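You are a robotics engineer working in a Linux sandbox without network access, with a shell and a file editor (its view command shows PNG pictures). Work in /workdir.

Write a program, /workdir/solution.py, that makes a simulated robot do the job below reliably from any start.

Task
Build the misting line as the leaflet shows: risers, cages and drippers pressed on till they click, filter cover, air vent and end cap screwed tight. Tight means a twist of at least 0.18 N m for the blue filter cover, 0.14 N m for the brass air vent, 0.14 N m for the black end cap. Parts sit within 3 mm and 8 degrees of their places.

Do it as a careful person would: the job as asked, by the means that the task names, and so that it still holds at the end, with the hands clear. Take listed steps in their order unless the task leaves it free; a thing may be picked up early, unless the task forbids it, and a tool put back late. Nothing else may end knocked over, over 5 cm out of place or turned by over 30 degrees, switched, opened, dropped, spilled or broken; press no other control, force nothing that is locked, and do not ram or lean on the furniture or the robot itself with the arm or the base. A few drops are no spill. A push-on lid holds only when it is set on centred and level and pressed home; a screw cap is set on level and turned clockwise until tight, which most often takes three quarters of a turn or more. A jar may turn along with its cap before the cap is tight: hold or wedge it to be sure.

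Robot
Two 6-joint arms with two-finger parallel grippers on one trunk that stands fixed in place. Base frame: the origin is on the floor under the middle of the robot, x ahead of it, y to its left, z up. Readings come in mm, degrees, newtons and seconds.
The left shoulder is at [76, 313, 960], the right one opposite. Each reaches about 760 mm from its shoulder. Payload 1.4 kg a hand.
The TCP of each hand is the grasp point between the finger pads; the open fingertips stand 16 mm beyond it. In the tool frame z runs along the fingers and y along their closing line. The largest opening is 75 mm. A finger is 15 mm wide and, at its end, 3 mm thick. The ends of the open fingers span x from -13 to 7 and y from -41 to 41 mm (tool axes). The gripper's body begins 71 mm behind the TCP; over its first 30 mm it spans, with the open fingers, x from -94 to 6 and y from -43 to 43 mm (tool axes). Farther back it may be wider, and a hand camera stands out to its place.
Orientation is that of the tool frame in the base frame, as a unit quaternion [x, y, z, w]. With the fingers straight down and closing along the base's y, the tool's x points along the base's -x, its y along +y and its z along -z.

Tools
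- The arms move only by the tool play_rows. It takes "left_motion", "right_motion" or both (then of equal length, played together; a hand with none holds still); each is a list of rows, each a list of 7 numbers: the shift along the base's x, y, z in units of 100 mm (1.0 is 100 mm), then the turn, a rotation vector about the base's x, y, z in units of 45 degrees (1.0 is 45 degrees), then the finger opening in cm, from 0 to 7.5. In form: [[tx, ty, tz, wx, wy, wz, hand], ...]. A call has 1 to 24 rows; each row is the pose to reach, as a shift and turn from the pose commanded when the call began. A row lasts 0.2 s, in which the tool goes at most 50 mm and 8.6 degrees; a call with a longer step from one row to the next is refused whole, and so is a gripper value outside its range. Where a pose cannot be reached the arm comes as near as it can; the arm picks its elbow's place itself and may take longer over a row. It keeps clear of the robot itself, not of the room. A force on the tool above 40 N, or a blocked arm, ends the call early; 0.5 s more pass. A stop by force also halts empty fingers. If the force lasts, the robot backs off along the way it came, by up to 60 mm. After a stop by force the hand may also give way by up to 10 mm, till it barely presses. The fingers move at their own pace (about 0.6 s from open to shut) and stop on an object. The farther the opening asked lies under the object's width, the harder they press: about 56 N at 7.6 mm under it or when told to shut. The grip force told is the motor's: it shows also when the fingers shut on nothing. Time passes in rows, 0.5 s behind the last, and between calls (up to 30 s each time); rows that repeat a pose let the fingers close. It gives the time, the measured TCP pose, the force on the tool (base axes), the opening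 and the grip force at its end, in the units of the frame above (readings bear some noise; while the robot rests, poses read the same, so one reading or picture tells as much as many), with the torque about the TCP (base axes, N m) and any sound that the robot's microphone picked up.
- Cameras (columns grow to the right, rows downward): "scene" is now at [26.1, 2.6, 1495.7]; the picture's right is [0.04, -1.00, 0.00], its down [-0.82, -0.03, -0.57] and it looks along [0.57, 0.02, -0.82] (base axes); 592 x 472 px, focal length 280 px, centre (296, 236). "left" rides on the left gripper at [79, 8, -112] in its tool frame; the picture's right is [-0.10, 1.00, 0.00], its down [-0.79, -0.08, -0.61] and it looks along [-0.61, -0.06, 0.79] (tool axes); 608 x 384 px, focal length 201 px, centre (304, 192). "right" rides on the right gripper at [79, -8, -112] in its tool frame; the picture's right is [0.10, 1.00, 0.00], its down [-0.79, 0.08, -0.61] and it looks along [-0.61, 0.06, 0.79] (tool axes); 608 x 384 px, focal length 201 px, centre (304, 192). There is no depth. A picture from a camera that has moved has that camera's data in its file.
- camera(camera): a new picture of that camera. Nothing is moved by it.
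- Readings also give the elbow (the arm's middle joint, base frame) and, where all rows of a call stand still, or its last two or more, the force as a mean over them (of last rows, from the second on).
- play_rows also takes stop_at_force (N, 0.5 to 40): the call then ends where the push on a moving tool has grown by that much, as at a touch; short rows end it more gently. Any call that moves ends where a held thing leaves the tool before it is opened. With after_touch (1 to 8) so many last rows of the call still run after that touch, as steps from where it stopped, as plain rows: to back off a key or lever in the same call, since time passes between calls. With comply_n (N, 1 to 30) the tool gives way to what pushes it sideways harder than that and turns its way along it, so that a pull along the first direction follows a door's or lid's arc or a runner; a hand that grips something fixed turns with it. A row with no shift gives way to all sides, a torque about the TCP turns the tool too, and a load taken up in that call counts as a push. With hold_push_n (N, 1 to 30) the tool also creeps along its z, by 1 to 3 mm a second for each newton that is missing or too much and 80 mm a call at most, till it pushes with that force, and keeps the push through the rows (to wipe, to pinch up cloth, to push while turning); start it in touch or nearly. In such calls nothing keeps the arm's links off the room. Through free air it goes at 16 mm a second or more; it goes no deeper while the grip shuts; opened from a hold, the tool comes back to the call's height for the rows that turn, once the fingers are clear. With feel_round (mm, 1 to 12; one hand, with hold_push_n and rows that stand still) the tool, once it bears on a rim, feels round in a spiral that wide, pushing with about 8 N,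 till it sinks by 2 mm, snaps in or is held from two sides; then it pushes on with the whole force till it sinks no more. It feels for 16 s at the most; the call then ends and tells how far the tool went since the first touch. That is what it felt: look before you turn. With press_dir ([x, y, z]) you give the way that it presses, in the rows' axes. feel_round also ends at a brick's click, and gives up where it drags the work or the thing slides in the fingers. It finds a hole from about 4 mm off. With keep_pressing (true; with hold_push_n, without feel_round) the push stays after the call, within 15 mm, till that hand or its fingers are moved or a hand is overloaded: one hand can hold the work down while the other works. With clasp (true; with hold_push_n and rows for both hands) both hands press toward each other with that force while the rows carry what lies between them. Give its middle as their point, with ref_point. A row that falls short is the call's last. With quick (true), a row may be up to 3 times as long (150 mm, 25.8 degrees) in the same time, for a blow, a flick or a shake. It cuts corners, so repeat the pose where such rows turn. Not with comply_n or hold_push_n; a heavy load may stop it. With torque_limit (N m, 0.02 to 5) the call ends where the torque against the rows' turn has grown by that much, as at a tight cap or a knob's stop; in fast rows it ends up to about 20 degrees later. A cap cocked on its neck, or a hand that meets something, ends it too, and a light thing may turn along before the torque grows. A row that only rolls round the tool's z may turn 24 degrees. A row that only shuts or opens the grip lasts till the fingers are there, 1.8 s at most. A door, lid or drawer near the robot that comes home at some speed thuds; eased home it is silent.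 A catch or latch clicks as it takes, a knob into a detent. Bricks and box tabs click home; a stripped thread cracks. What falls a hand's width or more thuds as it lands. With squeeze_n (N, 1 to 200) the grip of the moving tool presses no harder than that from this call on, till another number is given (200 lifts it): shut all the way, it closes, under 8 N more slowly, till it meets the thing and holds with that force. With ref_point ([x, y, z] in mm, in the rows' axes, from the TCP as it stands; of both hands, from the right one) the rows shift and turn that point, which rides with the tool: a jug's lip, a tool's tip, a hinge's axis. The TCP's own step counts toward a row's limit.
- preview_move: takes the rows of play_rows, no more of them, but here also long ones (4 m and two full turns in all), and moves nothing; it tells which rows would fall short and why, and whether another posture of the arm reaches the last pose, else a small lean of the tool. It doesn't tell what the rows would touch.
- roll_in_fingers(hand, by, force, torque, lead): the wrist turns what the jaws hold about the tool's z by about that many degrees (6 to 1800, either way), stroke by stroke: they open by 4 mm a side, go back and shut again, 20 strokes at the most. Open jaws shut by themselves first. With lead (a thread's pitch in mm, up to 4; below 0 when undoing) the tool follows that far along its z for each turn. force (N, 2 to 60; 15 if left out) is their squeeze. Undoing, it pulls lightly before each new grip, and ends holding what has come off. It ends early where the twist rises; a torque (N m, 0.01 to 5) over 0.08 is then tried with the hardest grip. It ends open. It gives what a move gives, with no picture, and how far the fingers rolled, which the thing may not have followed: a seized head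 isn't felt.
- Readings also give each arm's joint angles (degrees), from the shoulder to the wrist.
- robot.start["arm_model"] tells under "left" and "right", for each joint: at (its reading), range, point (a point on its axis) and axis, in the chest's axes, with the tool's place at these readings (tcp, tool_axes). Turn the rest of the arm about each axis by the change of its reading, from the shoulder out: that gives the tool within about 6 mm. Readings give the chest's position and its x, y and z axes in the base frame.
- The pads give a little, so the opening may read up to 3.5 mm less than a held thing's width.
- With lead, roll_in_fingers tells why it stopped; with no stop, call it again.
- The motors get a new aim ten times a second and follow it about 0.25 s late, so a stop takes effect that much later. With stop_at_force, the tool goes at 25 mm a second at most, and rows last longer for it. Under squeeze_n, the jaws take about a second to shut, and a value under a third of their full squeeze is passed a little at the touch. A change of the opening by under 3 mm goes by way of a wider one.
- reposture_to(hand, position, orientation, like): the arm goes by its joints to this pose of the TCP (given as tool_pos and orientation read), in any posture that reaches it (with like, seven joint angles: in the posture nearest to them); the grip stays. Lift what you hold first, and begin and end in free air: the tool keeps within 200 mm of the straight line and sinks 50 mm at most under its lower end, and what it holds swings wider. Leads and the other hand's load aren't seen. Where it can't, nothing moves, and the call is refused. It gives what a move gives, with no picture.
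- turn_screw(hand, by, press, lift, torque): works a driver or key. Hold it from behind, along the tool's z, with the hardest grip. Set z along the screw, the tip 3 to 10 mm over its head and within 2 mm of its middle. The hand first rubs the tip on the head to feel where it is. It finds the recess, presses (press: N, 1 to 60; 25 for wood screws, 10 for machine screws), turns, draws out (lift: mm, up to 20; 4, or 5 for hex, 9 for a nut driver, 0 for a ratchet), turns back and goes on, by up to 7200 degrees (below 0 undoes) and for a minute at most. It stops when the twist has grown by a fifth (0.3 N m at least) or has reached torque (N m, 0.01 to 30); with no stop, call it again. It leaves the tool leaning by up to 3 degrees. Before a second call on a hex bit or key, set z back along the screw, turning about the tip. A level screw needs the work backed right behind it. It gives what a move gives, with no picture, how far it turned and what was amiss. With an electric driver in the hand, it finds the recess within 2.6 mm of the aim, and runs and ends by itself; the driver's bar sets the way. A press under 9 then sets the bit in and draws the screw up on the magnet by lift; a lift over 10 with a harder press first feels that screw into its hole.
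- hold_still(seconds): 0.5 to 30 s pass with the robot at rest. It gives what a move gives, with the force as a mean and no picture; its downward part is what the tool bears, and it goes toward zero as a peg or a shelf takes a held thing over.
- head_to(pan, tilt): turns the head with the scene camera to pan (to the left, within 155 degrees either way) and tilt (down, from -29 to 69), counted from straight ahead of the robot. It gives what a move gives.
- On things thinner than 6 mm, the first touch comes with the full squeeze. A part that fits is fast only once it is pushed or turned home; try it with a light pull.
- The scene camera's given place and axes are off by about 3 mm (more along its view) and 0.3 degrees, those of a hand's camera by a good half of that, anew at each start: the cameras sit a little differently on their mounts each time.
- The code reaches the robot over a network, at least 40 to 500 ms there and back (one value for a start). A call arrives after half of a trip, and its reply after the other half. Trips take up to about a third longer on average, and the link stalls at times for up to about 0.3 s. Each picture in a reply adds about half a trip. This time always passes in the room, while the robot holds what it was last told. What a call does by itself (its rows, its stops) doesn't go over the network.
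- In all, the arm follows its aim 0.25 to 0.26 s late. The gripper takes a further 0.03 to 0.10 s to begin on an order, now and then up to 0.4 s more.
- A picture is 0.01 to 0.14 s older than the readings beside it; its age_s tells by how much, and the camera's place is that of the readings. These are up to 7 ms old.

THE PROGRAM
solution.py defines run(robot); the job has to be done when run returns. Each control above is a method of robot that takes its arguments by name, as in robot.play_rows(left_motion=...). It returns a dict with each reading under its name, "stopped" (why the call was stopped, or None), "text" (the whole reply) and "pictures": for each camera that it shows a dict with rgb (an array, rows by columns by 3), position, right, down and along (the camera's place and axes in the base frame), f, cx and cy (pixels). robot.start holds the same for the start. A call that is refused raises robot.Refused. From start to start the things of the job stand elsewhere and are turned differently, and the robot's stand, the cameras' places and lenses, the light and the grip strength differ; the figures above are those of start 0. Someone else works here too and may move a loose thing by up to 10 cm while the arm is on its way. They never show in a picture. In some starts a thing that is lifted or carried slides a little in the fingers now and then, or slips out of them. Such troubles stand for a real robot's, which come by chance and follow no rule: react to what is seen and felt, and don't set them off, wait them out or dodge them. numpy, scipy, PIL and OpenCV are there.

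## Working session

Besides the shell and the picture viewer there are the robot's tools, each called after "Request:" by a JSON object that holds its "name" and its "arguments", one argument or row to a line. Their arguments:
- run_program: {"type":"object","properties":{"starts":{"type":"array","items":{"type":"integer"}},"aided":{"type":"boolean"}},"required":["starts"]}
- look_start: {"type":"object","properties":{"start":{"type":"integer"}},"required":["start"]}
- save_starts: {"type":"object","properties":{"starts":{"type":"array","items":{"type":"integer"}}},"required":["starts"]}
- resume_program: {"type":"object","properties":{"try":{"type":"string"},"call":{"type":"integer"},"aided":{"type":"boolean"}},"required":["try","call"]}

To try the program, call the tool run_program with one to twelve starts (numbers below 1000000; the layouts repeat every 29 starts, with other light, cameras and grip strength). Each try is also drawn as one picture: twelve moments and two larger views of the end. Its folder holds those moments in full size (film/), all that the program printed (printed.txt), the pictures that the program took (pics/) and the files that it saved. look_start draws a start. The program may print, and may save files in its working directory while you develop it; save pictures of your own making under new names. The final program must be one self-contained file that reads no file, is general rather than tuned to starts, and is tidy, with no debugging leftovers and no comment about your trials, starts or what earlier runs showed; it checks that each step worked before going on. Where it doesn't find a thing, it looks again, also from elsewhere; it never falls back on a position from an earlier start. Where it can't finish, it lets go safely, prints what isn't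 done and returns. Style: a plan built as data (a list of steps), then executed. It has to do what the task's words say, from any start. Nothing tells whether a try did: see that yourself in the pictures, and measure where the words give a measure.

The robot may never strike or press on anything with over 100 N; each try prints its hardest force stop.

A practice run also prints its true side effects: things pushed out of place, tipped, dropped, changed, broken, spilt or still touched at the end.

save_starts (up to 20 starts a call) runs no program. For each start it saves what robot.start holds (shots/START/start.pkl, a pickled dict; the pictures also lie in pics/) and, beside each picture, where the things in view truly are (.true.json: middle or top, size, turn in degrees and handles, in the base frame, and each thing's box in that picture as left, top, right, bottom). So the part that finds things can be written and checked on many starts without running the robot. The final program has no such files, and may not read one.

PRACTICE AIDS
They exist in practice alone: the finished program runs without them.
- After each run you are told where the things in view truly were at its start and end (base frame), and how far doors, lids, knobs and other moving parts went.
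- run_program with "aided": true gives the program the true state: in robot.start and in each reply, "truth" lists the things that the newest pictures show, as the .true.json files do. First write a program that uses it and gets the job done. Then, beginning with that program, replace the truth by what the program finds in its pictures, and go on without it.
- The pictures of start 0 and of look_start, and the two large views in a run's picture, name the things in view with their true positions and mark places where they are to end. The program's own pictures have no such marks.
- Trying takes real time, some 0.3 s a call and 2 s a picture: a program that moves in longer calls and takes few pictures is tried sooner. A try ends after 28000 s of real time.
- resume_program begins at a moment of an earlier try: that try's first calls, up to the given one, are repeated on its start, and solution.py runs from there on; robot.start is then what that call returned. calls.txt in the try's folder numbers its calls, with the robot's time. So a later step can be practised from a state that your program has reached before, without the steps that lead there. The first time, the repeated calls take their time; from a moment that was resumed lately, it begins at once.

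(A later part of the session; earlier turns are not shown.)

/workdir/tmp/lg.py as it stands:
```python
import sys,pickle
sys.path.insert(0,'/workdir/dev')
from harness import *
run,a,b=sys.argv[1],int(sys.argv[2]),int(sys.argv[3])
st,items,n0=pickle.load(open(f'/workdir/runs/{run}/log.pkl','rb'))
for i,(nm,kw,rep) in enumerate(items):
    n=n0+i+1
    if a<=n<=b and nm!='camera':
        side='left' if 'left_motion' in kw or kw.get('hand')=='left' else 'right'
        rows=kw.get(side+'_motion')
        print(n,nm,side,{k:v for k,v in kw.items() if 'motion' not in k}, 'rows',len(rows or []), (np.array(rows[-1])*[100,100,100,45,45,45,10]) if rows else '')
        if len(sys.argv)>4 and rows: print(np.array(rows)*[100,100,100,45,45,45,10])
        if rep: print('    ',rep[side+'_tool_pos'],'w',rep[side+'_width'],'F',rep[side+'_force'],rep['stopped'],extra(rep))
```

Request:
{"name": "run_program", "arguments": {
  "starts": [0,1]
}}

```text
start 0: the program ran to its end; ended at 1798 s after 1022 calls; force stops 0; side effects: mist nozzle is still touched; picture: runs/021_start0/film.png
truly, at the start (base frame, mm): orange nozzle middle [513.0, -68.0, 768.0], turned -105.0 degrees; white spinner middle [406.0, 112.0, 745.0], turned -91.0 degrees; orange nozzle middle [502.0, -110.0, 768.0], turned -105.0 degrees; white spinner middle [388.0, 33.0, 745.0], turned -104.0 degrees; orange nozzle middle [491.0, -151.0, 768.0], turned -105.0 degrees; white spinner middle [430.0, 24.0, 745.0], turned -83.0 degrees; filter screen middle [544.0, 381.0, 775.0], turned -108.0 degrees; rubber seal middle [475.0, 265.0, 758.0], turned -81.0 degrees; green riser middle [495.0, 96.0, 790.0], turned -98.0 degrees; grey cage middle [418.0, -250.0, 761.0], turned -77.0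 degrees; yellow riser middle [508.0, 186.0, 790.0], turned -98.0 degrees; grey cage middle [585.0, -282.0, 761.0], turned -56.0 degrees; blue riser middle [502.0, 141.0, 790.0], turned -98.0 degrees; grey cage middle [664.0, -252.0, 761.0], turned -77.0 degrees; red dripper middle [489.0, 52.0, 764.0], turned -98.0 degrees; red dripper middle [482.0, 7.0, 764.0], turned -98.0 degrees
truly, at the end (base frame, mm): orange nozzle middle [513.0, -68.0, 768.0], turned -105.0 degrees; white spinner middle [406.0, 112.0, 745.0], turned -91.0 degrees; orange nozzle middle [502.0, -110.0, 768.0], turned -105.0 degrees; white spinner middle [388.0, 33.0, 745.0], turned -104.0 degrees; orange nozzle middle [623.0, 103.0, 927.0], turned -78.0 degrees; white spinner middle [430.0, 24.0, 745.0], turned -83.0 degrees; rubber seal middle [626.0, 229.0, 797.0], turned -83.0 degrees; green riser middle [625.0, 100.0, 833.0], turned -93.0 degrees; grey cage middle [418.0, -250.0, 761.0], turned -77.0 degrees; yellow riser middle [719.0, 82.0, 752.0], turned -146.0 degrees; grey cage middle [585.0, -282.0, 761.0], turned -56.0 degrees; blue riser middle [625.0, -20.0, 833.0], turned -117.0 degrees; grey cage middle [664.0, -252.0, 761.0], turned -77.0 degrees; red dripper middle [625.0, -73.0, 807.0], turned -155.0 degrees; red dripper middle [482.0, 7.0, 764.0], turned -91.0 degrees; blue filter cover middle [625.0, 230.0, 839.0], turned -116.0 degrees
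dripper 1: the dripper has slipped out
dripper 1: the right arm was stopped: stopped in row 1 (right hand): the held thing left the tool; the commanded pose is now the measured one
dripper 2: no dripper is in sight
dripper 2: no dripper is in sight
dripper 2: no dripper is in sight
dripper 2: no dripper is in sight
NOT DONE dripper 2
green nozzle: out of reach
green nozzle: the part can't be brought to its place as it is held
Traceback (most recent call last):
  File "/workdir/dev/main.py", line 1517, in carry_out
    self.fit(step)
    ~~~~~~~~^^^^^^
  File "/workdir/dev/main.py", line 1492, in fit
    arm, heading = self.fetch(step)
                   ~~~~~~~~~~^^^^^^
  File "/workdir/dev/main.py", line 1367, in fetch
    raise Trouble("the part can't be brought to its place as it is held")
main.Trouble: the part can't be brought to its place as it is held

During handling of the above exception, another exception occurred:

Traceback (most recent call last):
  File "/workdir/dev/drive.py", line 38, in drive
    if not g.carry_out(step):
           ~~~~~~~~~~~^^^^^^
  File "/workdir/dev/main.py", line 1522, in carry_out
    self.recover()
    ~~~~~~~~~~~~^^
  File "/workdir/dev/main.py", line 1512, in recover
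    self.move(arm, raised(arm.pose, 35), 10)
    ~~~~~~~~~^^^^^^^^^^^^^^^^^^^^^^^^^^^^^^^
  File "/workdir/dev/main.py", line 1025, in move
    return self.follow(arm, arm.straight(arm.here(), target, speed, margin=0.1), opening, **options)
           ~~~~~~~~~~~^^^^^^^^^^^^^^^^^^^^^^^^^^^^^^^^^^^^^^^^^^^^^^^^^^^^^^^^^^^^^^^^^^^^^^^^^^^^^^
  File "/workdir/dev/main.py", line 1004, in follow
    raise Trouble("out of reach")
main.Trouble: out of reach

start 1: the program ran to its end; ended at 1778 s after 1008 calls; force stops 0; side effects: mist end cap is still touched; picture: runs/021_start1/film.png
truly, at the start (base frame, mm): orange nozzle middle [552.0, -110.0, 768.0], turned -116.0 degrees; white spinner middle [414.0, 91.0, 745.0], turned -78.0 degrees; orange nozzle middle [533.0, -148.0, 768.0], turned -116.0 degrees; white spinner middle [406.0, 160.0, 745.0], turned -116.0 degrees; orange nozzle middle [514.0, -187.0, 768.0], turned -116.0 degrees; white spinner middle [432.0, 12.0, 745.0], turned -95.0 degrees; filter screen middle [489.0, 341.0, 775.0], turned -86.0 degrees; rubber seal middle [513.0, 277.0, 758.0], turned -88.0 degrees; green riser middle [496.0, 82.0, 790.0], turned -99.0 degrees; grey cage middle [415.0, -183.0, 761.0], turned -106.0 degrees; yellow riser middle [509.0, 171.0, 790.0], turned -99.0 degrees; grey cage middle [599.0, -278.0, 761.0], turned -65.0 degrees; blue riser middle [502.0, 126.0, 790.0], turned -99.0 degrees; grey cage middle [711.0, -186.0, 761.0], turned -68.0 degrees; red dripper middle [489.0, 37.0, 764.0], turned -99.0 degrees; red dripper middle [482.0, -7.0, 764.0], turned -99.0 degrees
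truly, at the end (base frame, mm): orange nozzle middle [552.0, -110.0, 768.0], turned -116.0 degrees; white spinner middle [414.0, 91.0, 745.0], turned -78.0 degrees; orange nozzle middle [533.0, -148.0, 768.0], turned -116.0 degrees; white spinner middle [406.0, 160.0, 745.0], turned -116.0 degrees; orange nozzle middle [514.0, -187.0, 768.0], turned -116.0 degrees; white spinner middle [432.0, 12.0, 745.0], turned -95.0 degrees; rubber seal middle [626.0, 230.0, 797.0], turned -117.0 degrees; green riser middle [496.0, 82.0, 790.0], turned -99.0 degrees; grey cage middle [415.0, -183.0, 761.0], turned -106.0 degrees; yellow riser middle [509.0, 171.0, 790.0], turned -99.0 degrees; grey cage middle [599.0, -278.0, 761.0], turned -65.0 degrees; blue riser middle [502.0, 126.0, 790.0], turned -99.0 degrees; grey cage middle [711.0, -186.0, 761.0], turned -68.0 degrees; red dripper middle [489.0, 37.0, 764.0], turned -99.0 degrees; red dripper middle [482.0, -7.0, 764.0], turned -99.0 degrees; blue filter cover middle [625.0, 230.0, 839.0], turned -145.0 degrees
end cap: the end cap doesn't go in
end cap: the end cap doesn't go in
end cap: the end cap doesn't go in
end cap: the end cap doesn't go in
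NOT DONE end cap
```

```bash
cd /workdir; grep -v -E "\] (hover|around|grip|way)" runs/021_start0/log.txt | cut -c1-150 | head -190
```

```text
  [17] survey missing=[]
## seal state 17 t=40.4 real=62 cpu=12
  [33] held part=seal:0.68 width=52.60 shift=[-0.03 -0.23 0.19 0.09 1.4 -0.06]
  [36] held part=seal:0.70 width=52.60 shift=[-0.12 0.02 0.12 0.05 -0.08 -0.04]
  [40] held part=seal:0.65 width=52.60 shift=[0.07 -0 -0.06 -0.02 0.11 0.02]
  [47] aim aside=[0 0] at=[0.36 -0.29 0.56]
  [48] in at=[0.37 -0.84 -4.5] force=[-1.7 0.4 -0.3]
  [49] push n=3 at=[0.58 2.4 3.1] force=[-1.1 -0.7 3.5]
  [50] push n=5 at=[0.71 2.4 2.8] force=[-2.0 1.0 5.2]
  [54] left part=seal:0.63 at=[0.08 -0.01 0.47] lean=[0.32 0.17]
## screen state 54 t=97.2 real=155 cpu=14
  [71] held part=screen:0.80 width=22.80 shift=[-0.19 -0.32 -0.13 0.13 0.01 -0.09]
  [74] held part=screen:0.68 width=22.80 shift=[0.05 0.02 -0.3 -0 -0.25 0]
  [78] held part=screen:0.64 width=22.80 shift=[0.06 0.01 -0.4 0.01 -0.3 -0.01]
  [85] aim aside=[0 0] at=[2.1 -0.18 4.1]
  [86] in at=[0.59 0.56 -6.6] force=[0.6 0.7 1.3]
  [87] push n=3 at=[-0.48 2.3 0.15] force=[-0.4 -0.2 3.8]
  [91] left part=screen:0.74 at=[0.04 0.01 0.64] lean=[0.16 -0.18]
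## cover state 91 t=149.7 real=257 cpu=16
  [103] held part=cover:0.47 width=48.80 shift=[1.3 0.03 0.08 -0.11 0.41 0.07]
  [106] held part=cover:0.52 width=48.80 shift=[-0.04 0.04 0.06 -0.04 0 0.03]
  [118] held part=cover:0.53 width=48.80 shift=[-0.03 -0.01 -0.01 0 -0.05 -0]
  [122] aim aside=[0 0] at=[0.64 -0.32 1.5]
  [123] in at=[-0.66 0.33 -5.2] force=[0.7 -0.8 -0.1]
  [124] push n=3 at=[-0.15 0.37 5.3] force=[1.2 0.6 2.9]
  [124] stroke range=[-63.9 -7.9 52.1] tilt=35.34
  [125] turn turned=54.60 at=[0.73 1.1 4.9] torque=[-0.02 0.45 0.02] force=[-1.5 0.6 2.9] stopped=False
  [131] turn turned=169.61 at=[1.1 0.11 3.5] torque=[-0.54 0.86 0.01] force=[2.0 0.9 -1.4] stopped=False
  [139] turn turned=285.30 at=[0.54 0.08 4.8] torque=[-0.55 0.68 0.03] force=[1.0 0.4 -0.2] stopped=False
  [151] turn turned=400.22 at=[-2.1 0.18 4.3] torque=[0 0.74 0.01] force=[1.8 -1.4 -0.8] stopped=False
  [162] turn turned=515.85 at=[0.37 -0.11 1.8] torque=[-0.44 0.07 0.05] force=[-1.2 -0.4 -1.8] stopped=False
  [175] turn turned=631.36 at=[0.82 0.33 3.5] torque=[-0.31 0.35 0.04] force=[0.1 -1.4 -1.2] stopped=False
  [184] turn turned=747.52 at=[-1.7 -0.15 -0.66] torque=[-0.38 -0.12 0.02] force=[-4.3 1.0 -2.6] stopped=False
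  [190] turn turned=864.05 at=[1.2 0.36 0.1] torque=[-0.52 -0.19 0.09] force=[-6.7 -0.4 -2.5] stopped=False
  [199] turn turned=979.90 at=[-0.83 -0.42 -0.83] torque=[-0.38 0.34 -0.01] force=[-0.6 -0.2 -2.2] stopped=False
  [207] turn turned=1088.67 at=[-2.8 -0.9 -1.4] torque=[-0.01 0.31 -0.12] force=[3.9 -0.1 1.0] stopped=True
  [208] tighten heading=-58.28 torque=[0.15 -0.53 0.22]
  [214] turn turned=1089.22 at=[0.13 0.86 -2.8] torque=[-0.07 -0.24 -0.14] force=[-3.2 1.3 0.6] stopped=True
  [215] tighten heading=50.89 torque=[0.16 0.34 0.21]
  [216] tighten heading=50.12 torque=[0.07 0.18 0.35]
  [217] tighten heading=48.42 torque=[0.06 0.09 0.45]
  [218] tighten heading=46.89 torque=[0.15 0.16 0.57]
  [222] left part=cover:0.64 at=[0.44 -0.25 1.2] lean=[0.12 0.19]
## end cap state 222 t=411.5 real=498 cpu=22
  [237] held part=end cap:0.71 width=31.60 shift=[-0.14 0.14 -0.6 -0.16 -1.1 0.11]
  [240] held part=end cap:0.65 width=31.60 shift=[0.13 -0.02 -0.22 -0.11 0.01 0.07]
  [245] held part=end cap:0.60 width=31.60 shift=[0.04 -0.01 -0.09 -0 -0.23 0]
  [252] aim aside=[0 0] at=[1.8 -0.02 3.7]
  [253] in at=[-0.94 0.04 -6.0] force=[-3.1 0.2 -0.9]
  [254] push n=3 at=[0.61 -0.57 6.0] force=[-0.5 0.1 3.7]
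  [254] stroke range=[-43.7 12.3 72.3] tilt=33.44
  [255] turn turned=55.28 at=[0.67 2.6 6.6] torque=[-0.04 -0.03 -0.02] force=[0.3 1.5 3.0] stopped=False
  [265] turn turned=173.45 at=[-2.1 2.2 9.7] torque=[-0.05 -0.11 0.04] force=[4.1 1.8 1.4] stopped=False
  [274] turn turned=292.01 at=[-3.5 2.3 9.7] torque=[-0.19 -0.27 0.03] force=[-1.5 -0.4 0] stopped=False
  [285] turn turned=409.34 at=[-4.5 -1.8 5.2] torque=[-0.11 -0.16 0.07] force=[2.2 -0.1 0.2] stopped=False
  [298] turn turned=527.72 at=[-4.7 1.0 4.8] torque=[-0.16 -0.08 0.08] force=[1.3 -0.7 -0.9] stopped=False
  [310] turn turned=533.79 at=[3.1 -0.1 0.27] torque=[0.19 0.33 -0.03] force=[-2.7 0.1 0.3] stopped=True
  [311] tighten heading=65.31 torque=[-0.17 -0.32 0.01]
  [312] tighten heading=63.14 torque=[-0.01 -0.04 0]
  [313] tighten heading=61.06 torque=[-0.05 0.05 0.06]
  [314] tighten heading=59.19 torque=[-0.1 -0.05 0.01]
  [315] tighten heading=57.43 torque=[-0.09 -0.03 0.06]
  [316] tighten heading=55.46 torque=[-0.06 -0.03 0.06]
  [317] tighten heading=53.50 torque=[-0.16 -0.06 0.02]
  [318] tighten heading=51.25 torque=[-0.07 -0.05 0.05]
  [319] tighten heading=49.58 torque=[-0.09 -0.07 0.07]
  [320] tighten heading=47.80 torque=[0 -0.28 0.05]
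  [321] tighten heading=45.62 torque=[-0.08 0.04 0.04]
  [322] tighten heading=43.72 torque=[-0.05 -0.2 0.05]
  [328] turn turned=535.15 at=[0.57 2.8 2.8] torque=[0.12 0.21 0.01] force=[-3.8 0.2 -0.7] stopped=True
  [329] tighten heading=69.60 torque=[-0.02 -0.09 0.04]
  [330] tighten heading=67.92 torque=[-0.04 -0.23 0.08]
  [331] tighten heading=65.94 torque=[-0.12 -0.21 0.03]
  [332] tighten heading=64.35 torque=[-0.09 -0.25 0.06]
  [333] tighten heading=62.28 torque=[-0.06 -0.06 0.07]
  [334] tighten heading=60.46 torque=[0 -0.17 0.05]
  [335] tighten heading=58.00 torque=[0.04 0 0.09]
  [336] tighten heading=56.39 torque=[-0.07 -0.2 0.05]
  [337] tighten heading=53.92 torque=[-0.04 0.03 0.06]
  [338] tighten heading=51.80 torque=[-0.02 0.07 0.07]
  [339] tighten heading=49.99 torque=[0.01 0.07 0.05]
  [340] tighten heading=47.97 torque=[0.01 -0.02 0.03]
  [349] turn turned=652.22 at=[-1.2 0.46 1.4] torque=[-0.22 0 0.04] force=[1.0 0.7 -0.9] stopped=False
  [358] turn turned=769.21 at=[-3.0 -0.58 -0.17] torque=[-0.12 -0.07 0.05] force=[1.5 -1.0 -2.7] stopped=False
  [368] turn turned=887.87 at=[-1.9 1.0 2.9] torque=[-0.13 -0.2 0.07] force=[-3.4 -1.9 -0.3] stopped=False
  [379] turn turned=947.37 at=[0.81 -3.0 -3.1] torque=[0.07 0.03 -0.03] force=[-1.0 -0.5 0.8] stopped=True
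  [380] tighten heading=12.46 torque=[-0.01 0.02 0.07]
  [381] tighten heading=10.57 torque=[-0.03 0.12 0.11]
  [382] tighten heading=8.78 torque=[-0.01 -0.05 0.12]
  [383] tighten heading=6.02 torque=[-0.06 0.08 -0.01]
  [384] tighten heading=4.21 torque=[-0.24 0.14 0]
  [385] tighten heading=2.15 torque=[0.02 -0.06 0.05]
  [386] tighten heading=0.26 torque=[-0.01 -0.12 0.01]
  [387] tighten heading=-1.67 torque=[-0.02 0.15 0.07]
  [388] tighten heading=-3.95 torque=[0.07 -0.02 0.04]
  [389] tighten heading=-6.04 torque=[0.34 -0.21 0.07]
  [390] tighten heading=-8.08 torque=[0.24 0.14 0.08]
  [391] tighten heading=-9.76 torque=[0.28 0.1 0.14]
  [398] turn turned=983.29 at=[1.3 -0.78 0.4] torque=[0.21 0.05 -0.05] force=[-1.2 -0.8 -1.0] stopped=True
  [399] tighten heading=35.91 torque=[0.02 0.08 0.14]
  [400] tighten heading=34.44 torque=[-0.09 -0.04 0.15]
  [401] tighten heading=32.33 torque=[-0.03 0.12 0.22]
  [402] tighten heading=31.82 torque=[0.18 0.1 0.52]
  [406] left part=end cap:0.69 at=[0.02 0.2 -0.05] lean=[-0.04 -2.0]
## vent state 406 t=761.5 real=784 cpu=28
  [420] held part=vent:0.62 width=23.70 shift=[0.43 -0.09 -0.23 0.12 -0.97 -0.1]
  [423] held part=vent:0.52 width=23.70 shift=[0.01 -0 -0.13 0 -0.23 -0]
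  [430] held part=vent:0.59 width=23.70 shift=[-0.03 0.05 0.08 -0.04 0.12 0.03]
  [435] aim aside=[0 0] at=[1.1 -0.05 2.6]
  [437] in at=[-0.62 0.16 -4.7] force=[-0.3 1.1 1.5]
  [438] push n=3 at=[0.19 -0.28 5.7] force=[-1.7 0.3 3.3]
  [438] stroke range=[-5.6 10.4 45.4] tilt=38.94
  [439] turn turned=15.30 at=[-1.6 0.77 6.3] torque=[-0.01 0.09 0.03] force=[1.2 -0.8 2.9] stopped=False
  [444] turn turned=65.37 at=[-0.44 1.9 5.0] torque=[-0.21 -0.05 0.05] force=[-2.7 1.5 0.9] stopped=False
  [456] turn turned=115.23 at=[-0.02 -0.04 2.6] torque=[-0.25 -0.14 0] force=[0.8 -0.5 -0.6] stopped=False
  [462] turn turned=165.09 at=[-0.49 0.62 4.9] torque=[-0.19 -0.11 0.04] force=[0 0.6 -0.5] stopped=False
  [467] turn turned=215.26 at=[0.65 1.0 4.6] torque=[-0.15 0.02 0.07] force=[3.5 -0.5 0.7] stopped=False
  [472] turn turned=265.57 at=[-0.36 0.8 5.0] torque=[-0.08 0.14 0.05] force=[1.4 -0.4 1.0] stopped=False
  [484] turn turned=315.91 at=[-0.17 0.03 4.8] torque=[-0.08 0.04 0.03] force=[-3.5 1.4 2.7] stopped=False
  [490] turn turned=366.15 at=[1.3 0.95 4.8] torque=[-0.13 0.24 0.01] force=[4.6 0.2 0.8] stopped=False
  [496] turn turned=416.18 at=[0.39 0.97 4.6] torque=[-0.19 -0.07 0.04] force=[-0.6 -0.4 1.1] stopped=False
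  [504] turn turned=466.33 at=[-0.9 0.1 1.8] torque=[-0.18 -0.17 0.04] force=[0 0 0.3] stopped=False
  [510] turn turned=516.64 at=[1.4 0.92 -0.9] torque=[0 0.16 -0.03] force=[2.0 0.5 -1.7] stopped=False
  [519] turn turned=566.51 at=[0.48 0.12 2.0] torque=[-0.18 0.26 0.04] force=[1.5 -0.2 -0.2] stopped=False
  [524] turn turned=615.89 at=[1.1 1.7 2.3] torque=[-0.15 0.13 0.04] force=[1.1 -0.3 0.8] stopped=False
  [529] turn turned=666.40 at=[-0.6 0.92 2.8] torque=[0.04 0.13 0] force=[4.0 -1.7 1.2] stopped=False
  [541] turn turned=716.68 at=[-0.9 0.11 5.3] torque=[-0.1 0.21 0] force=[1.7 -0.3 3.9] stopped=False
  [547] turn turned=766.48 at=[0.67 1.7 1.8] torque=[-0.12 0.23 0.02] force=[2.2 -1.4 1.0] stopped=False
  [557] turn turned=816.44 at=[-1.6 -0.05 1.9] torque=[-0.07 0 0.06] force=[-2.0 0.6 0.7] stopped=False
  [562] turn turned=866.29 at=[-0.87 1.0 0.5] torque=[-0.02 0.14 0.01] force=[1.5 -1.4 0.8] stopped=False
  [567] turn turned=915.99 at=[0.48 1.5 0.35] torque=[-0.2 0 0.06] force=[0.1 -0.4 0.1] stopped=False
  [572] turn turned=965.87 at=[-1.2 1.5 0.1] torque=[-0.1 0.05 0.09] force=[1.8 0.9 1.6] stopped=False
  [584] turn turned=1015.97 at=[-0.64 2.1 5.2] torque=[-0.19 -0.01 0.08] force=[1.1 0.4 4.3] stopped=False
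  [590] turn turned=1065.33 at=[-0.61 2.4 1.2] torque=[-0.19 0.23 0.15] force=[3.0 -0.7 1.1] stopped=False
  [595] turn turned=1085.85 at=[-1.0 0.25 -0.94] torque=[0.06 0.02 -0.17] force=[-2.3 0.8 -0.7] stopped=True
  [596] tighten heading=24.60 torque=[0.06 0.2 0.13]
  [597] tighten heading=22.64 torque=[0.18 0.22 0.2]
  [598] tighten heading=21.68 torque=[0.12 0.03 0.37]
  [599] tighten heading=20.12 torque=[0.14 0.06 0.47]
  [603] left part=vent:0.66 at=[-0.19 0.45 -1.3] lean=[-0.62 2.1]
## dripper 1 state 603 t=1109.3 real=1005 cpu=35
  [617] trouble step=dripper 1 what=the dripper has slipped out
  [618] trouble step=dripper 1 what=the right arm was stopped: stopped in row 1 (right hand): the held thing left the tool; the commanded pose is now 
  [637] held part=dripper:0.60 width=22.30 shift=[-1.0 0.17 -0.21 -0.3 -2.3 0.21]
  [640] held part=dripper:0.55 width=22.30 shift=[-0.15 -0.03 0.06 0.05 -0.45 -0.03]
  [649] held part=dripper:0.51 width=22.30 shift=[-0.18 -0.01 0.15 0.03 -0.39 -0.01]
  [656] aim aside=[0 0] at=[2.4 1.1 8.2]
  [657] in at=[0.08 0.46 -9.7] force=[0.6 0.7 0.7]
  [658] push n=4 at=[-0.74 0.09 0.31] force=[0.6 -0.1 4.3] heard=snap
  [662] left part=dripper:0.81 at=[-0 0.02 -0.08] lean=[0.14 -0.14] heard=snap
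## dripper 2 state 662 t=1201.5 real=1069 cpu=41
  [693] trouble step=dripper 2 what=no dripper is in sight
  [723] trouble step=dripper 2 what=no dripper is in sight
  [753] trouble step=dripper 2 what=no dripper is in sight
  [783] trouble step=dripper 2 what=no dripper is in sight
## green riser state 783 t=1435.4 real=1226 cpu=79
  [795] held part=green riser:0.63 width=20.20 shift=[0.43 0.25 -0.11 -0.27 1.2 0.19]
  [798] held part=green riser:0.58 width=20.20 shift=[-0.06 -0.03 -0.61 0.1 -0.59 -0.07]
  [802] held part=green riser:0.59 width=20.20 shift=[-0.03 0 -0.2 0.02 -0.21 -0.01]
  [805] aim aside=[0 0] at=[1.1 0.01 3.4]
  [806] in at=[-0.76 0.25 -6.8] force=[0.8 -0.8 0]
  [807] push n=4 at=[0.48 -0.36 -1.1] force=[-3.4 0.9 -0.1] heard=snap
  [811] left part=green riser:0.66 at=[-0.02 -0.08 0.49] lean=[-0.15 -0.45] heard=snap
## yellow riser state 811 t=1480.1 real=1258 cpu=82
  [824] held part=yellow riser:0.40 width=20.60 shift=[0 0 0 -0 0 -0]
  [827] held part=yellow riser:0.44 width=20.60 shift=[-0.97 -1.7 0.35 0.96 -4.1 -0.82]
  [830] held part=yellow riser:0.44 width=20.60 shift=[0.67 0.21 -1.6 -0.14 2.4 0.17]
  [836] aim aside=[0 0] at=[1.1 -0.6 1.5]
  [838] rim at=[4.2 -3.1 0.5] force=[3.2 -1.0 2.1]
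  [847] aim aside=[0 0] at=[0.86 -1.0 4.3]
  [849] rim at=[4.5 -2.8 0.04] force=[0.1 0.6 2.5]
  [858] aim aside=[0 0] at=[2.0 -0.64 8.0]
  [861] rim at=[4.6 -2.6 -0.3] force=[-0.7 -0.1 3.4]
  [870] aim aside=[0 0] at=[1.8 -0.84 6.4]
  [873] rim at=[4.1 -1.9 0.16] force=[1.2 -0.2 3.7]
  [880] aim aside=[0 0] at=[0.35 -0.44 1.5]
  [882] rim at=[2.7 -1.1 0.36] force=[-0.9 -0.3 1.8]
  [886] held part=yellow riser:0.46 width=20.60 shift=[-0.67 0.78 0.55 -0.4 -3.0 0.25]
  [893] aim aside=[0 0] at=[-0.49 -0.28 3.0]
  [895] rim at=[-0.73 -1.6 0.82] force=[2.7 -1.4 3.0]
  [904] aim aside=[0 0] at=[0.08 -0.15 2.4]
  [907] rim at=[2.4 -1.4 4.2] force=[-4.0 1.5 5.6]
  [916] aim aside=[0 0] at=[0 0.44 1.3]
  [917] rim at=[-0.44 -0.29 1.5] force=[-2.1 1.6 -0.5]
  [923] aim aside=[0.8 0] at=[1.3 -0.33 2.3]
  [926] rim at=[2.8 -0.63 1.1] force=[0.6 0 4.5]
  [933] aim aside=[0.8 0] at=[2.0 -0.35 2.4]
  [937] in at=[0.87 0.56 -4.2] force=[-1.6 0.4 4.4]
  [938] push n=4 at=[1.6 4.4 14.0] force=[-0.8 1.5 5.1]
  [939] push n=8 at=[2.1 6.0 12.4] force=[-1.6 -0.7 5.9]
```

View /workdir/runs/021_start0/film.png

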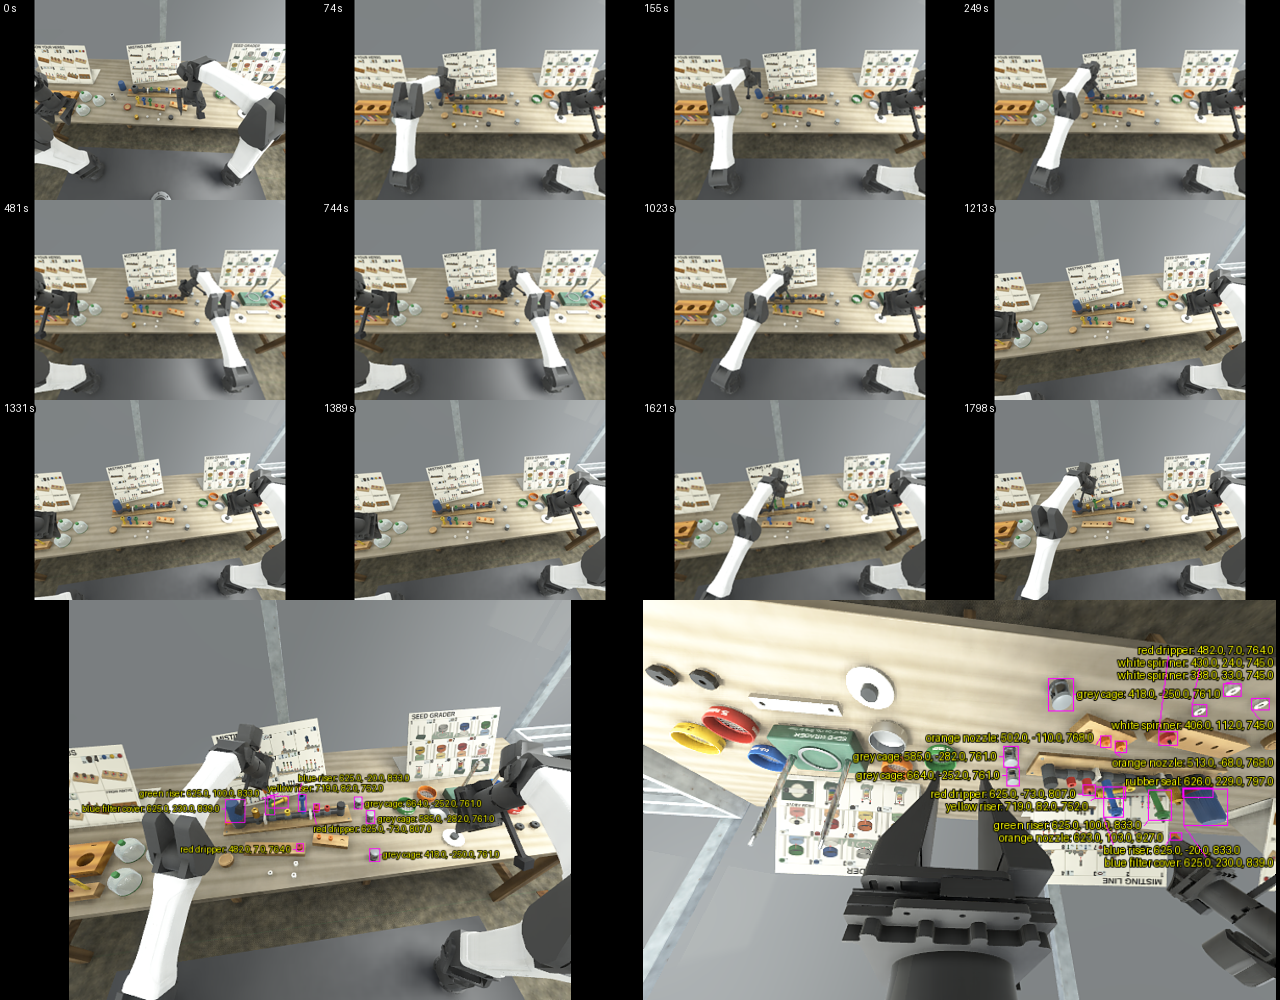

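```bash
cd /workdir; sed -n '/\[939\]/,$p' runs/021_start0/log.txt | cut -c1-150 | head -40; python3 tmp/lg.py 021_start0 611 620 | cut -c1-220; echo; grep -v -E "\] (turn|tighten)" runs/021_start1/log.txt | cut -c1-130 | head -62
```

```text
  [939] push n=8 at=[2.1 6.0 12.4] force=[-1.6 -0.7 5.9]
  [940] push n=13 at=[10.2 26.1 0.35] force=[1.2 -0.3 6.4]
  [941] push n=19 at=[17.9 41.8 -7.3] force=[-4.5 1.2 9.9]
  [942] push n=26 at=[31.2 71.0 -16.9] force=[-2.6 2.4 1.8]
  [946] left part=yellow riser:0.14 at=[-0 -0 -0] lean=[-0 -0]
## blue riser state 946 t=1677.0 real=1414 cpu=86
  [946] way arm=right cost=0.08 angles=[40.0 44.6 25.8]
  [950] hover part=blue riser:0.76 moved=[0.02 0.12 0.01]
  [956] around part=blue riser:0.71 off=[2.4 -1.1 -1.2]
  [960] grip width=20.60
  [962] held part=blue riser:0.59 width=20.60 shift=[0.21 -1.6 -0.25 0.84 0.26 -0.71]
  [965] held part=blue riser:0.61 width=20.60 shift=[-0.14 0.03 0.1 -0.03 -0.17 0.02]
  [970] held part=blue riser:0.61 width=20.60 shift=[0.04 0.02 0.08 -0 0.13 0]
  [977] aim aside=[0 0] at=[2.3 1.3 8.3]
  [979] in at=[-0.16 -0.25 -7.3] force=[2.1 0.9 1.2]
  [980] push n=4 at=[-0.32 -0.51 -0.86] force=[2.1 0.9 3.2] heard=snap
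  [984] left part=blue riser:0.58 at=[-0.1 0.07 0.08] lean=[-0.01 0] heard=snap
## green nozzle state 984 t=1737.1 real=1454 cpu=89
  [984] way arm=left cost=0.02 angles=[35.0 -46.8 -20.1]
  [988] hover part=nozzle:0.90 moved=[-0.02 0 0.01]
  [997] around part=nozzle:0.57 off=[-0.71 0.5 -2.8]
  [1004] grip width=14.80
  [1006] held part=nozzle:0.40 width=14.80 shift=[0 -0.01 0.04 -0 0 0]
  [1009] held part=nozzle:0.45 width=14.80 shift=[-1.3 -0.35 0.09 0.43 -0.29 -0.31]
  [1019] held part=nozzle:0.43 width=14.80 shift=[-1.4 0.43 -0.26 -0.67 -7.2 0.39]
  [1019] trouble step=green nozzle what=out of reach
  [1021] trouble step=green nozzle what=the part can't be brought to its place as it is held
Traceback (most recent call last):
  File "/workdir/dev/main.py", line 1517, in carry_out
    self.fit(step)
    ~~~~~~~~^^^^^^
  File "/workdir/dev/main.py", line 1492, in fit
    arm, heading = self.fetch(step)
                   ~~~~~~~~~~^^^^^^
  File "/workdir/dev/main.py", line 1367, in fetch
    raise Trouble("the part can't be brought to its place as it is held")
main.Trouble: the part can't be brought to its place as it is held

During handling of the above exception, another exception occurred:

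611 play_rows right {} rows 4 [ 1.66  1.38  0.05  0.1  -0.21  0.13 36.7 ]
     [474.6, 11.9, 786.0] w 36.3 F [-1.4, -0.9, -0.4] None 
612 play_rows right {} rows 4 [ 1.1   0.87  1.07  0.15 -0.22 -0.01 36.7 ]
     [477.0, 13.0, 787.4] w 36.3 F [0.6, 0.0, -0.3] None 
614 play_rows right {} rows 4 [-0.37  0.44  0.08 -0.03  0.01 -0.04 36.7 ]
     [475.0, 13.4, 785.8] w 36.3 F [-0.9, -1.4, -0.2] None 
615 play_rows right {} rows 4 [ 0.78  0.2   0.72  0.05 -0.   -0.02 36.7 ]
     [476.3, 13.1, 786.9] w 36.3 F [0.3, -1.2, -0.4] None 
616 play_rows right {'squeeze_n': 200} rows 3 [0. 0. 0. 0. 0. 0. 0.]
     [476.6, 13.6, 787.4] w 22.3 F [-0.7, 0.9, -0.1] None 
617 play_rows right {} rows 5 [ 1.37  1.03 29.93  0.4  -0.53 -0.    0.  ]
     [477.9, 13.3, 811.5] w 0.0 F [0.7, 1.1, -0.2] None 
618 play_rows right {} rows 5 [-0.7  -0.52 67.77  0.01 -0.01  0.    0.  ]
     [477.3, 13.1, 811.8] w 0.0 F [-2.0, -1.2, -0.1] stopped in row 1 (right hand): the held thing left the tool; the commanded pose is now the measured one 
619 play_rows right {} rows 5 [ 0.32  0.24 71.83  0.25 -0.33  0.    0.  ]
     [477.0, 13.5, 876.9] w 0.0 F [-0.2, -0.3, -0.4] None 
620 play_rows right {} rows 14 [  7.08  40.01 -55.97  -2.87  -0.58  43.33  36.7 ]
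     [486.4, 53.6, 831.0] w 37.0 F [-2.4, -0.3, 0.2] None 

  [17] survey missing=[]
## seal state 17 t=43.5 real=66 cpu=12
  [17] way arm=left cost=0.11 angles=[35.0 21.8 -7.3]
  [20] hover part=seal:0.68 moved=[-0.07 -0.03 0.11]
  [25] around part=seal:0.68 off=[1.1 0.72 -0.68]
  [29] grip width=52.90
  [31] held part=seal:0.66 width=52.90 shift=[-0.76 -0.12 0.86 -0.55 0.62 0.38]
  [34] held part=seal:0.68 width=52.90 shift=[0.07 0 -0.15 -0.02 0.13 0.01]
  [43] held part=seal:0.61 width=52.90 shift=[0.01 -0.02 -0.08 -0.01 0.12 0.01]
  [48] aim aside=[0 0] at=[1.2 -0.23 4.5]
  [50] rim at=[0.36 0.08 -0.65] force=[-1.0 -0.2 2.6]
  [55] aim aside=[-0.8 0] at=[0.34 0.05 5.3]
  [57] rim at=[-0.65 1.9 -0.57] force=[0.1 0.3 5.1]
  [61] aim aside=[-0.8 0] at=[0.4 0.07 3.8]
  [63] rim at=[-0.4 0.8 -0.41] force=[-1.0 0.5 1.2]
  [71] aim aside=[-0.8 -0.4] at=[0.68 -0.42 4.5]
  [73] rim at=[-0.38 -0.54 -0.44] force=[-1.9 0.5 3.8]
  [82] aim aside=[1.4 -0.2] at=[3.0 -0.42 7.1]
  [84] in at=[0.67 -0.01 -5.2] force=[0.6 -0.2 -0.3]
  [85] push n=3 at=[0.16 2.1 3.0] force=[-1.5 0.3 3.9]
  [86] push n=5 at=[0.18 2.1 2.9] force=[-1.3 0.1 5.2]
  [90] left part=seal:0.56 at=[-0.14 0.02 1.0] lean=[0.18 1.2]
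## screen state 90 t=168.5 real=283 cpu=15
  [90] way arm=left cost=0.00 angles=[35.0 5.3 -7.3]
  [93] hover part=screen:0.81 moved=[-0.77 -1.5 -0.1]
  [100] around part=screen:0.75 off=[0.46 -0.66 -0.61]
  [102] grip width=24.20
  [104] held part=screen:0.75 width=24.20 shift=[0.23 -0.57 0.06 0.33 0.24 -0.23]
  [107] held part=screen:0.67 width=24.20 shift=[0.21 -0.02 -2.2 0.17 -1.6 -0.13]
  [116] held part=screen:0.62 width=24.20 shift=[0.08 0.23 -0.22 -0.22 -0.11 0.14]
  [122] aim aside=[0 0] at=[0.85 0.06 3.8]
  [123] in at=[-0.36 -0.05 -3.4] force=[0.3 0.1 0.9]
  [124] push n=3 at=[0.04 0.72 0.87] force=[-0.5 0.3 3.1]
  [128] left part=screen:0.76 at=[0.19 -0.05 -0.1] lean=[0.18 0.39]
## cover state 128 t=231.6 real=346 cpu=17
  [128] way arm=left cost=1.06 angles=[45.0 4.3 -7.3]
  [130] hover part=cover:0.68 moved=[-0.03 -0 0]
  [140] around part=cover:0.58 off=[0.76 -1.0 0.29]
  [147] grip width=48.50
  [149] held part=cover:0.47 width=48.50 shift=[-0.08 0.38 0.29 -0.31 0.23 0.31]
  [152] held part=cover:0.53 width=48.50 shift=[-0.1 -0.07 -0.11 0.06 -0.45 -0.06]
  [159] held part=cover:0.47 width=48.50 shift=[-0.05 -0.02 0.03 0.02 -0.06 -0.02]
  [161] aim aside=[0 0] at=[0.9 -0.05 3.7]
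  [162] in at=[-0.15 -0.48 -5.7] force=[-2.0 1.7 -0.5]
  [163] push n=3 at=[0.01 -0.38 5.8] force=[-2.1 0.2 2.9]
  [163] stroke range=[-63.3 -7.3 52.7] tilt=44.82
  [259] left part=cover:0.66 at=[0.01 -0.17 0.7] lean=[-0.2 0.3]
## end cap state 259 t=521.9 real=572 cpu=24
  [259] way arm=right cost=1.01 angles=[40.0 35.2 12.7]
  [262] hover part=end cap:0.74 moved=[0.05 0.13 0.09]
  [271] around part=end cap:0.62 off=[-1.2 -0.25 -1.2]
  [273] grip width=31.70
  [275] held part=end cap:0.63 width=31.70 shift=[-0.15 0.05 -0.53 0.22 -0.74 -0.18]
  [278] held part=end cap:0.56 width=31.70 shift=[0.07 0.02 -0.25 -0.14 -0.22 0.12]
  [282] held part=end cap:0.54 width=31.70 shift=[4.0 -1.3 -7.3 0.28 3.8 -0.22]
  [285] aim aside=[0 0] at=[1.1 0.11 4.0]
  [289] rim at=[6.3 1.2 2.3] force=[-2.8 -1.0 6.7]
  [293] aim aside=[0 0] at=[1.1 0.54 5.1]
  [297] rim at=[4.0 0.06 2.4] force=[-5.1 -0.4 7.7]
  [303] aim aside=[0 0] at=[1.2 0.18 4.1]
  [307] rim at=[3.4 0.29 2.4] force=[-4.2 0.4 6.5]
  [316] aim aside=[0 0] at=[2.3 1.2 7.9]
```

```bash
cd /workdir/dev; python3 ov.py 021_start0 70 824 827 830 886; python3 ov.py 021_start1 0
```

```text
824 fingers:0.88 fingers:0.84 manifold:0.77 leaflet:0.94 riser block:0.86 nozzle block:0.92 seal stand:0.10 cover:0.83 vent:0.39 cage:0.61 cage:0.60 end cap:0.58 spinner:0.86 yellow riser:0.40 blue riser:0.75 green riser:0.85 dripper:0.72 nozzle:0.85 nozzle:0.82 nozzle:0.85 seal:0.85
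827 fingers:0.88 fingers:0.84 manifold:0.76 leaflet:0.97 nozzle block:0.74 seal stand:0.04 cage:0.76 cage:0.70 end cap:0.63 yellow riser:0.44 green riser:0.66 dripper:0.87
830 fingers:0.88 fingers:0.84 manifold:0.73 leaflet:0.90 nozzle block:0.54 seal stand:0.05 vent:0.51 cage:0.75 cage:0.72 end cap:0.66 yellow riser:0.44 green riser:0.61 dripper:0.89 nozzle:0.84
886 fingers:0.88 fingers:0.84 manifold:0.72 leaflet:0.96 nozzle block:0.54 seal stand:0.05 vent:0.53 cage:0.72 cage:0.68 end cap:0.67 yellow riser:0.46 green riser:0.66 dripper:0.87 nozzle:0.83
[4, 6, 8, 10, 13, 15, 17, 20, 25, 31, 34, 43, 90, 93, 100, 104, 107, 116, 128, 130, 140, 149, 152, 159, 259, 262, 271, 275, 278, 282, 337, 399, 459, 464, 527, 591, 650, 654, 706, 760, 825, 830, 890, 946]
```

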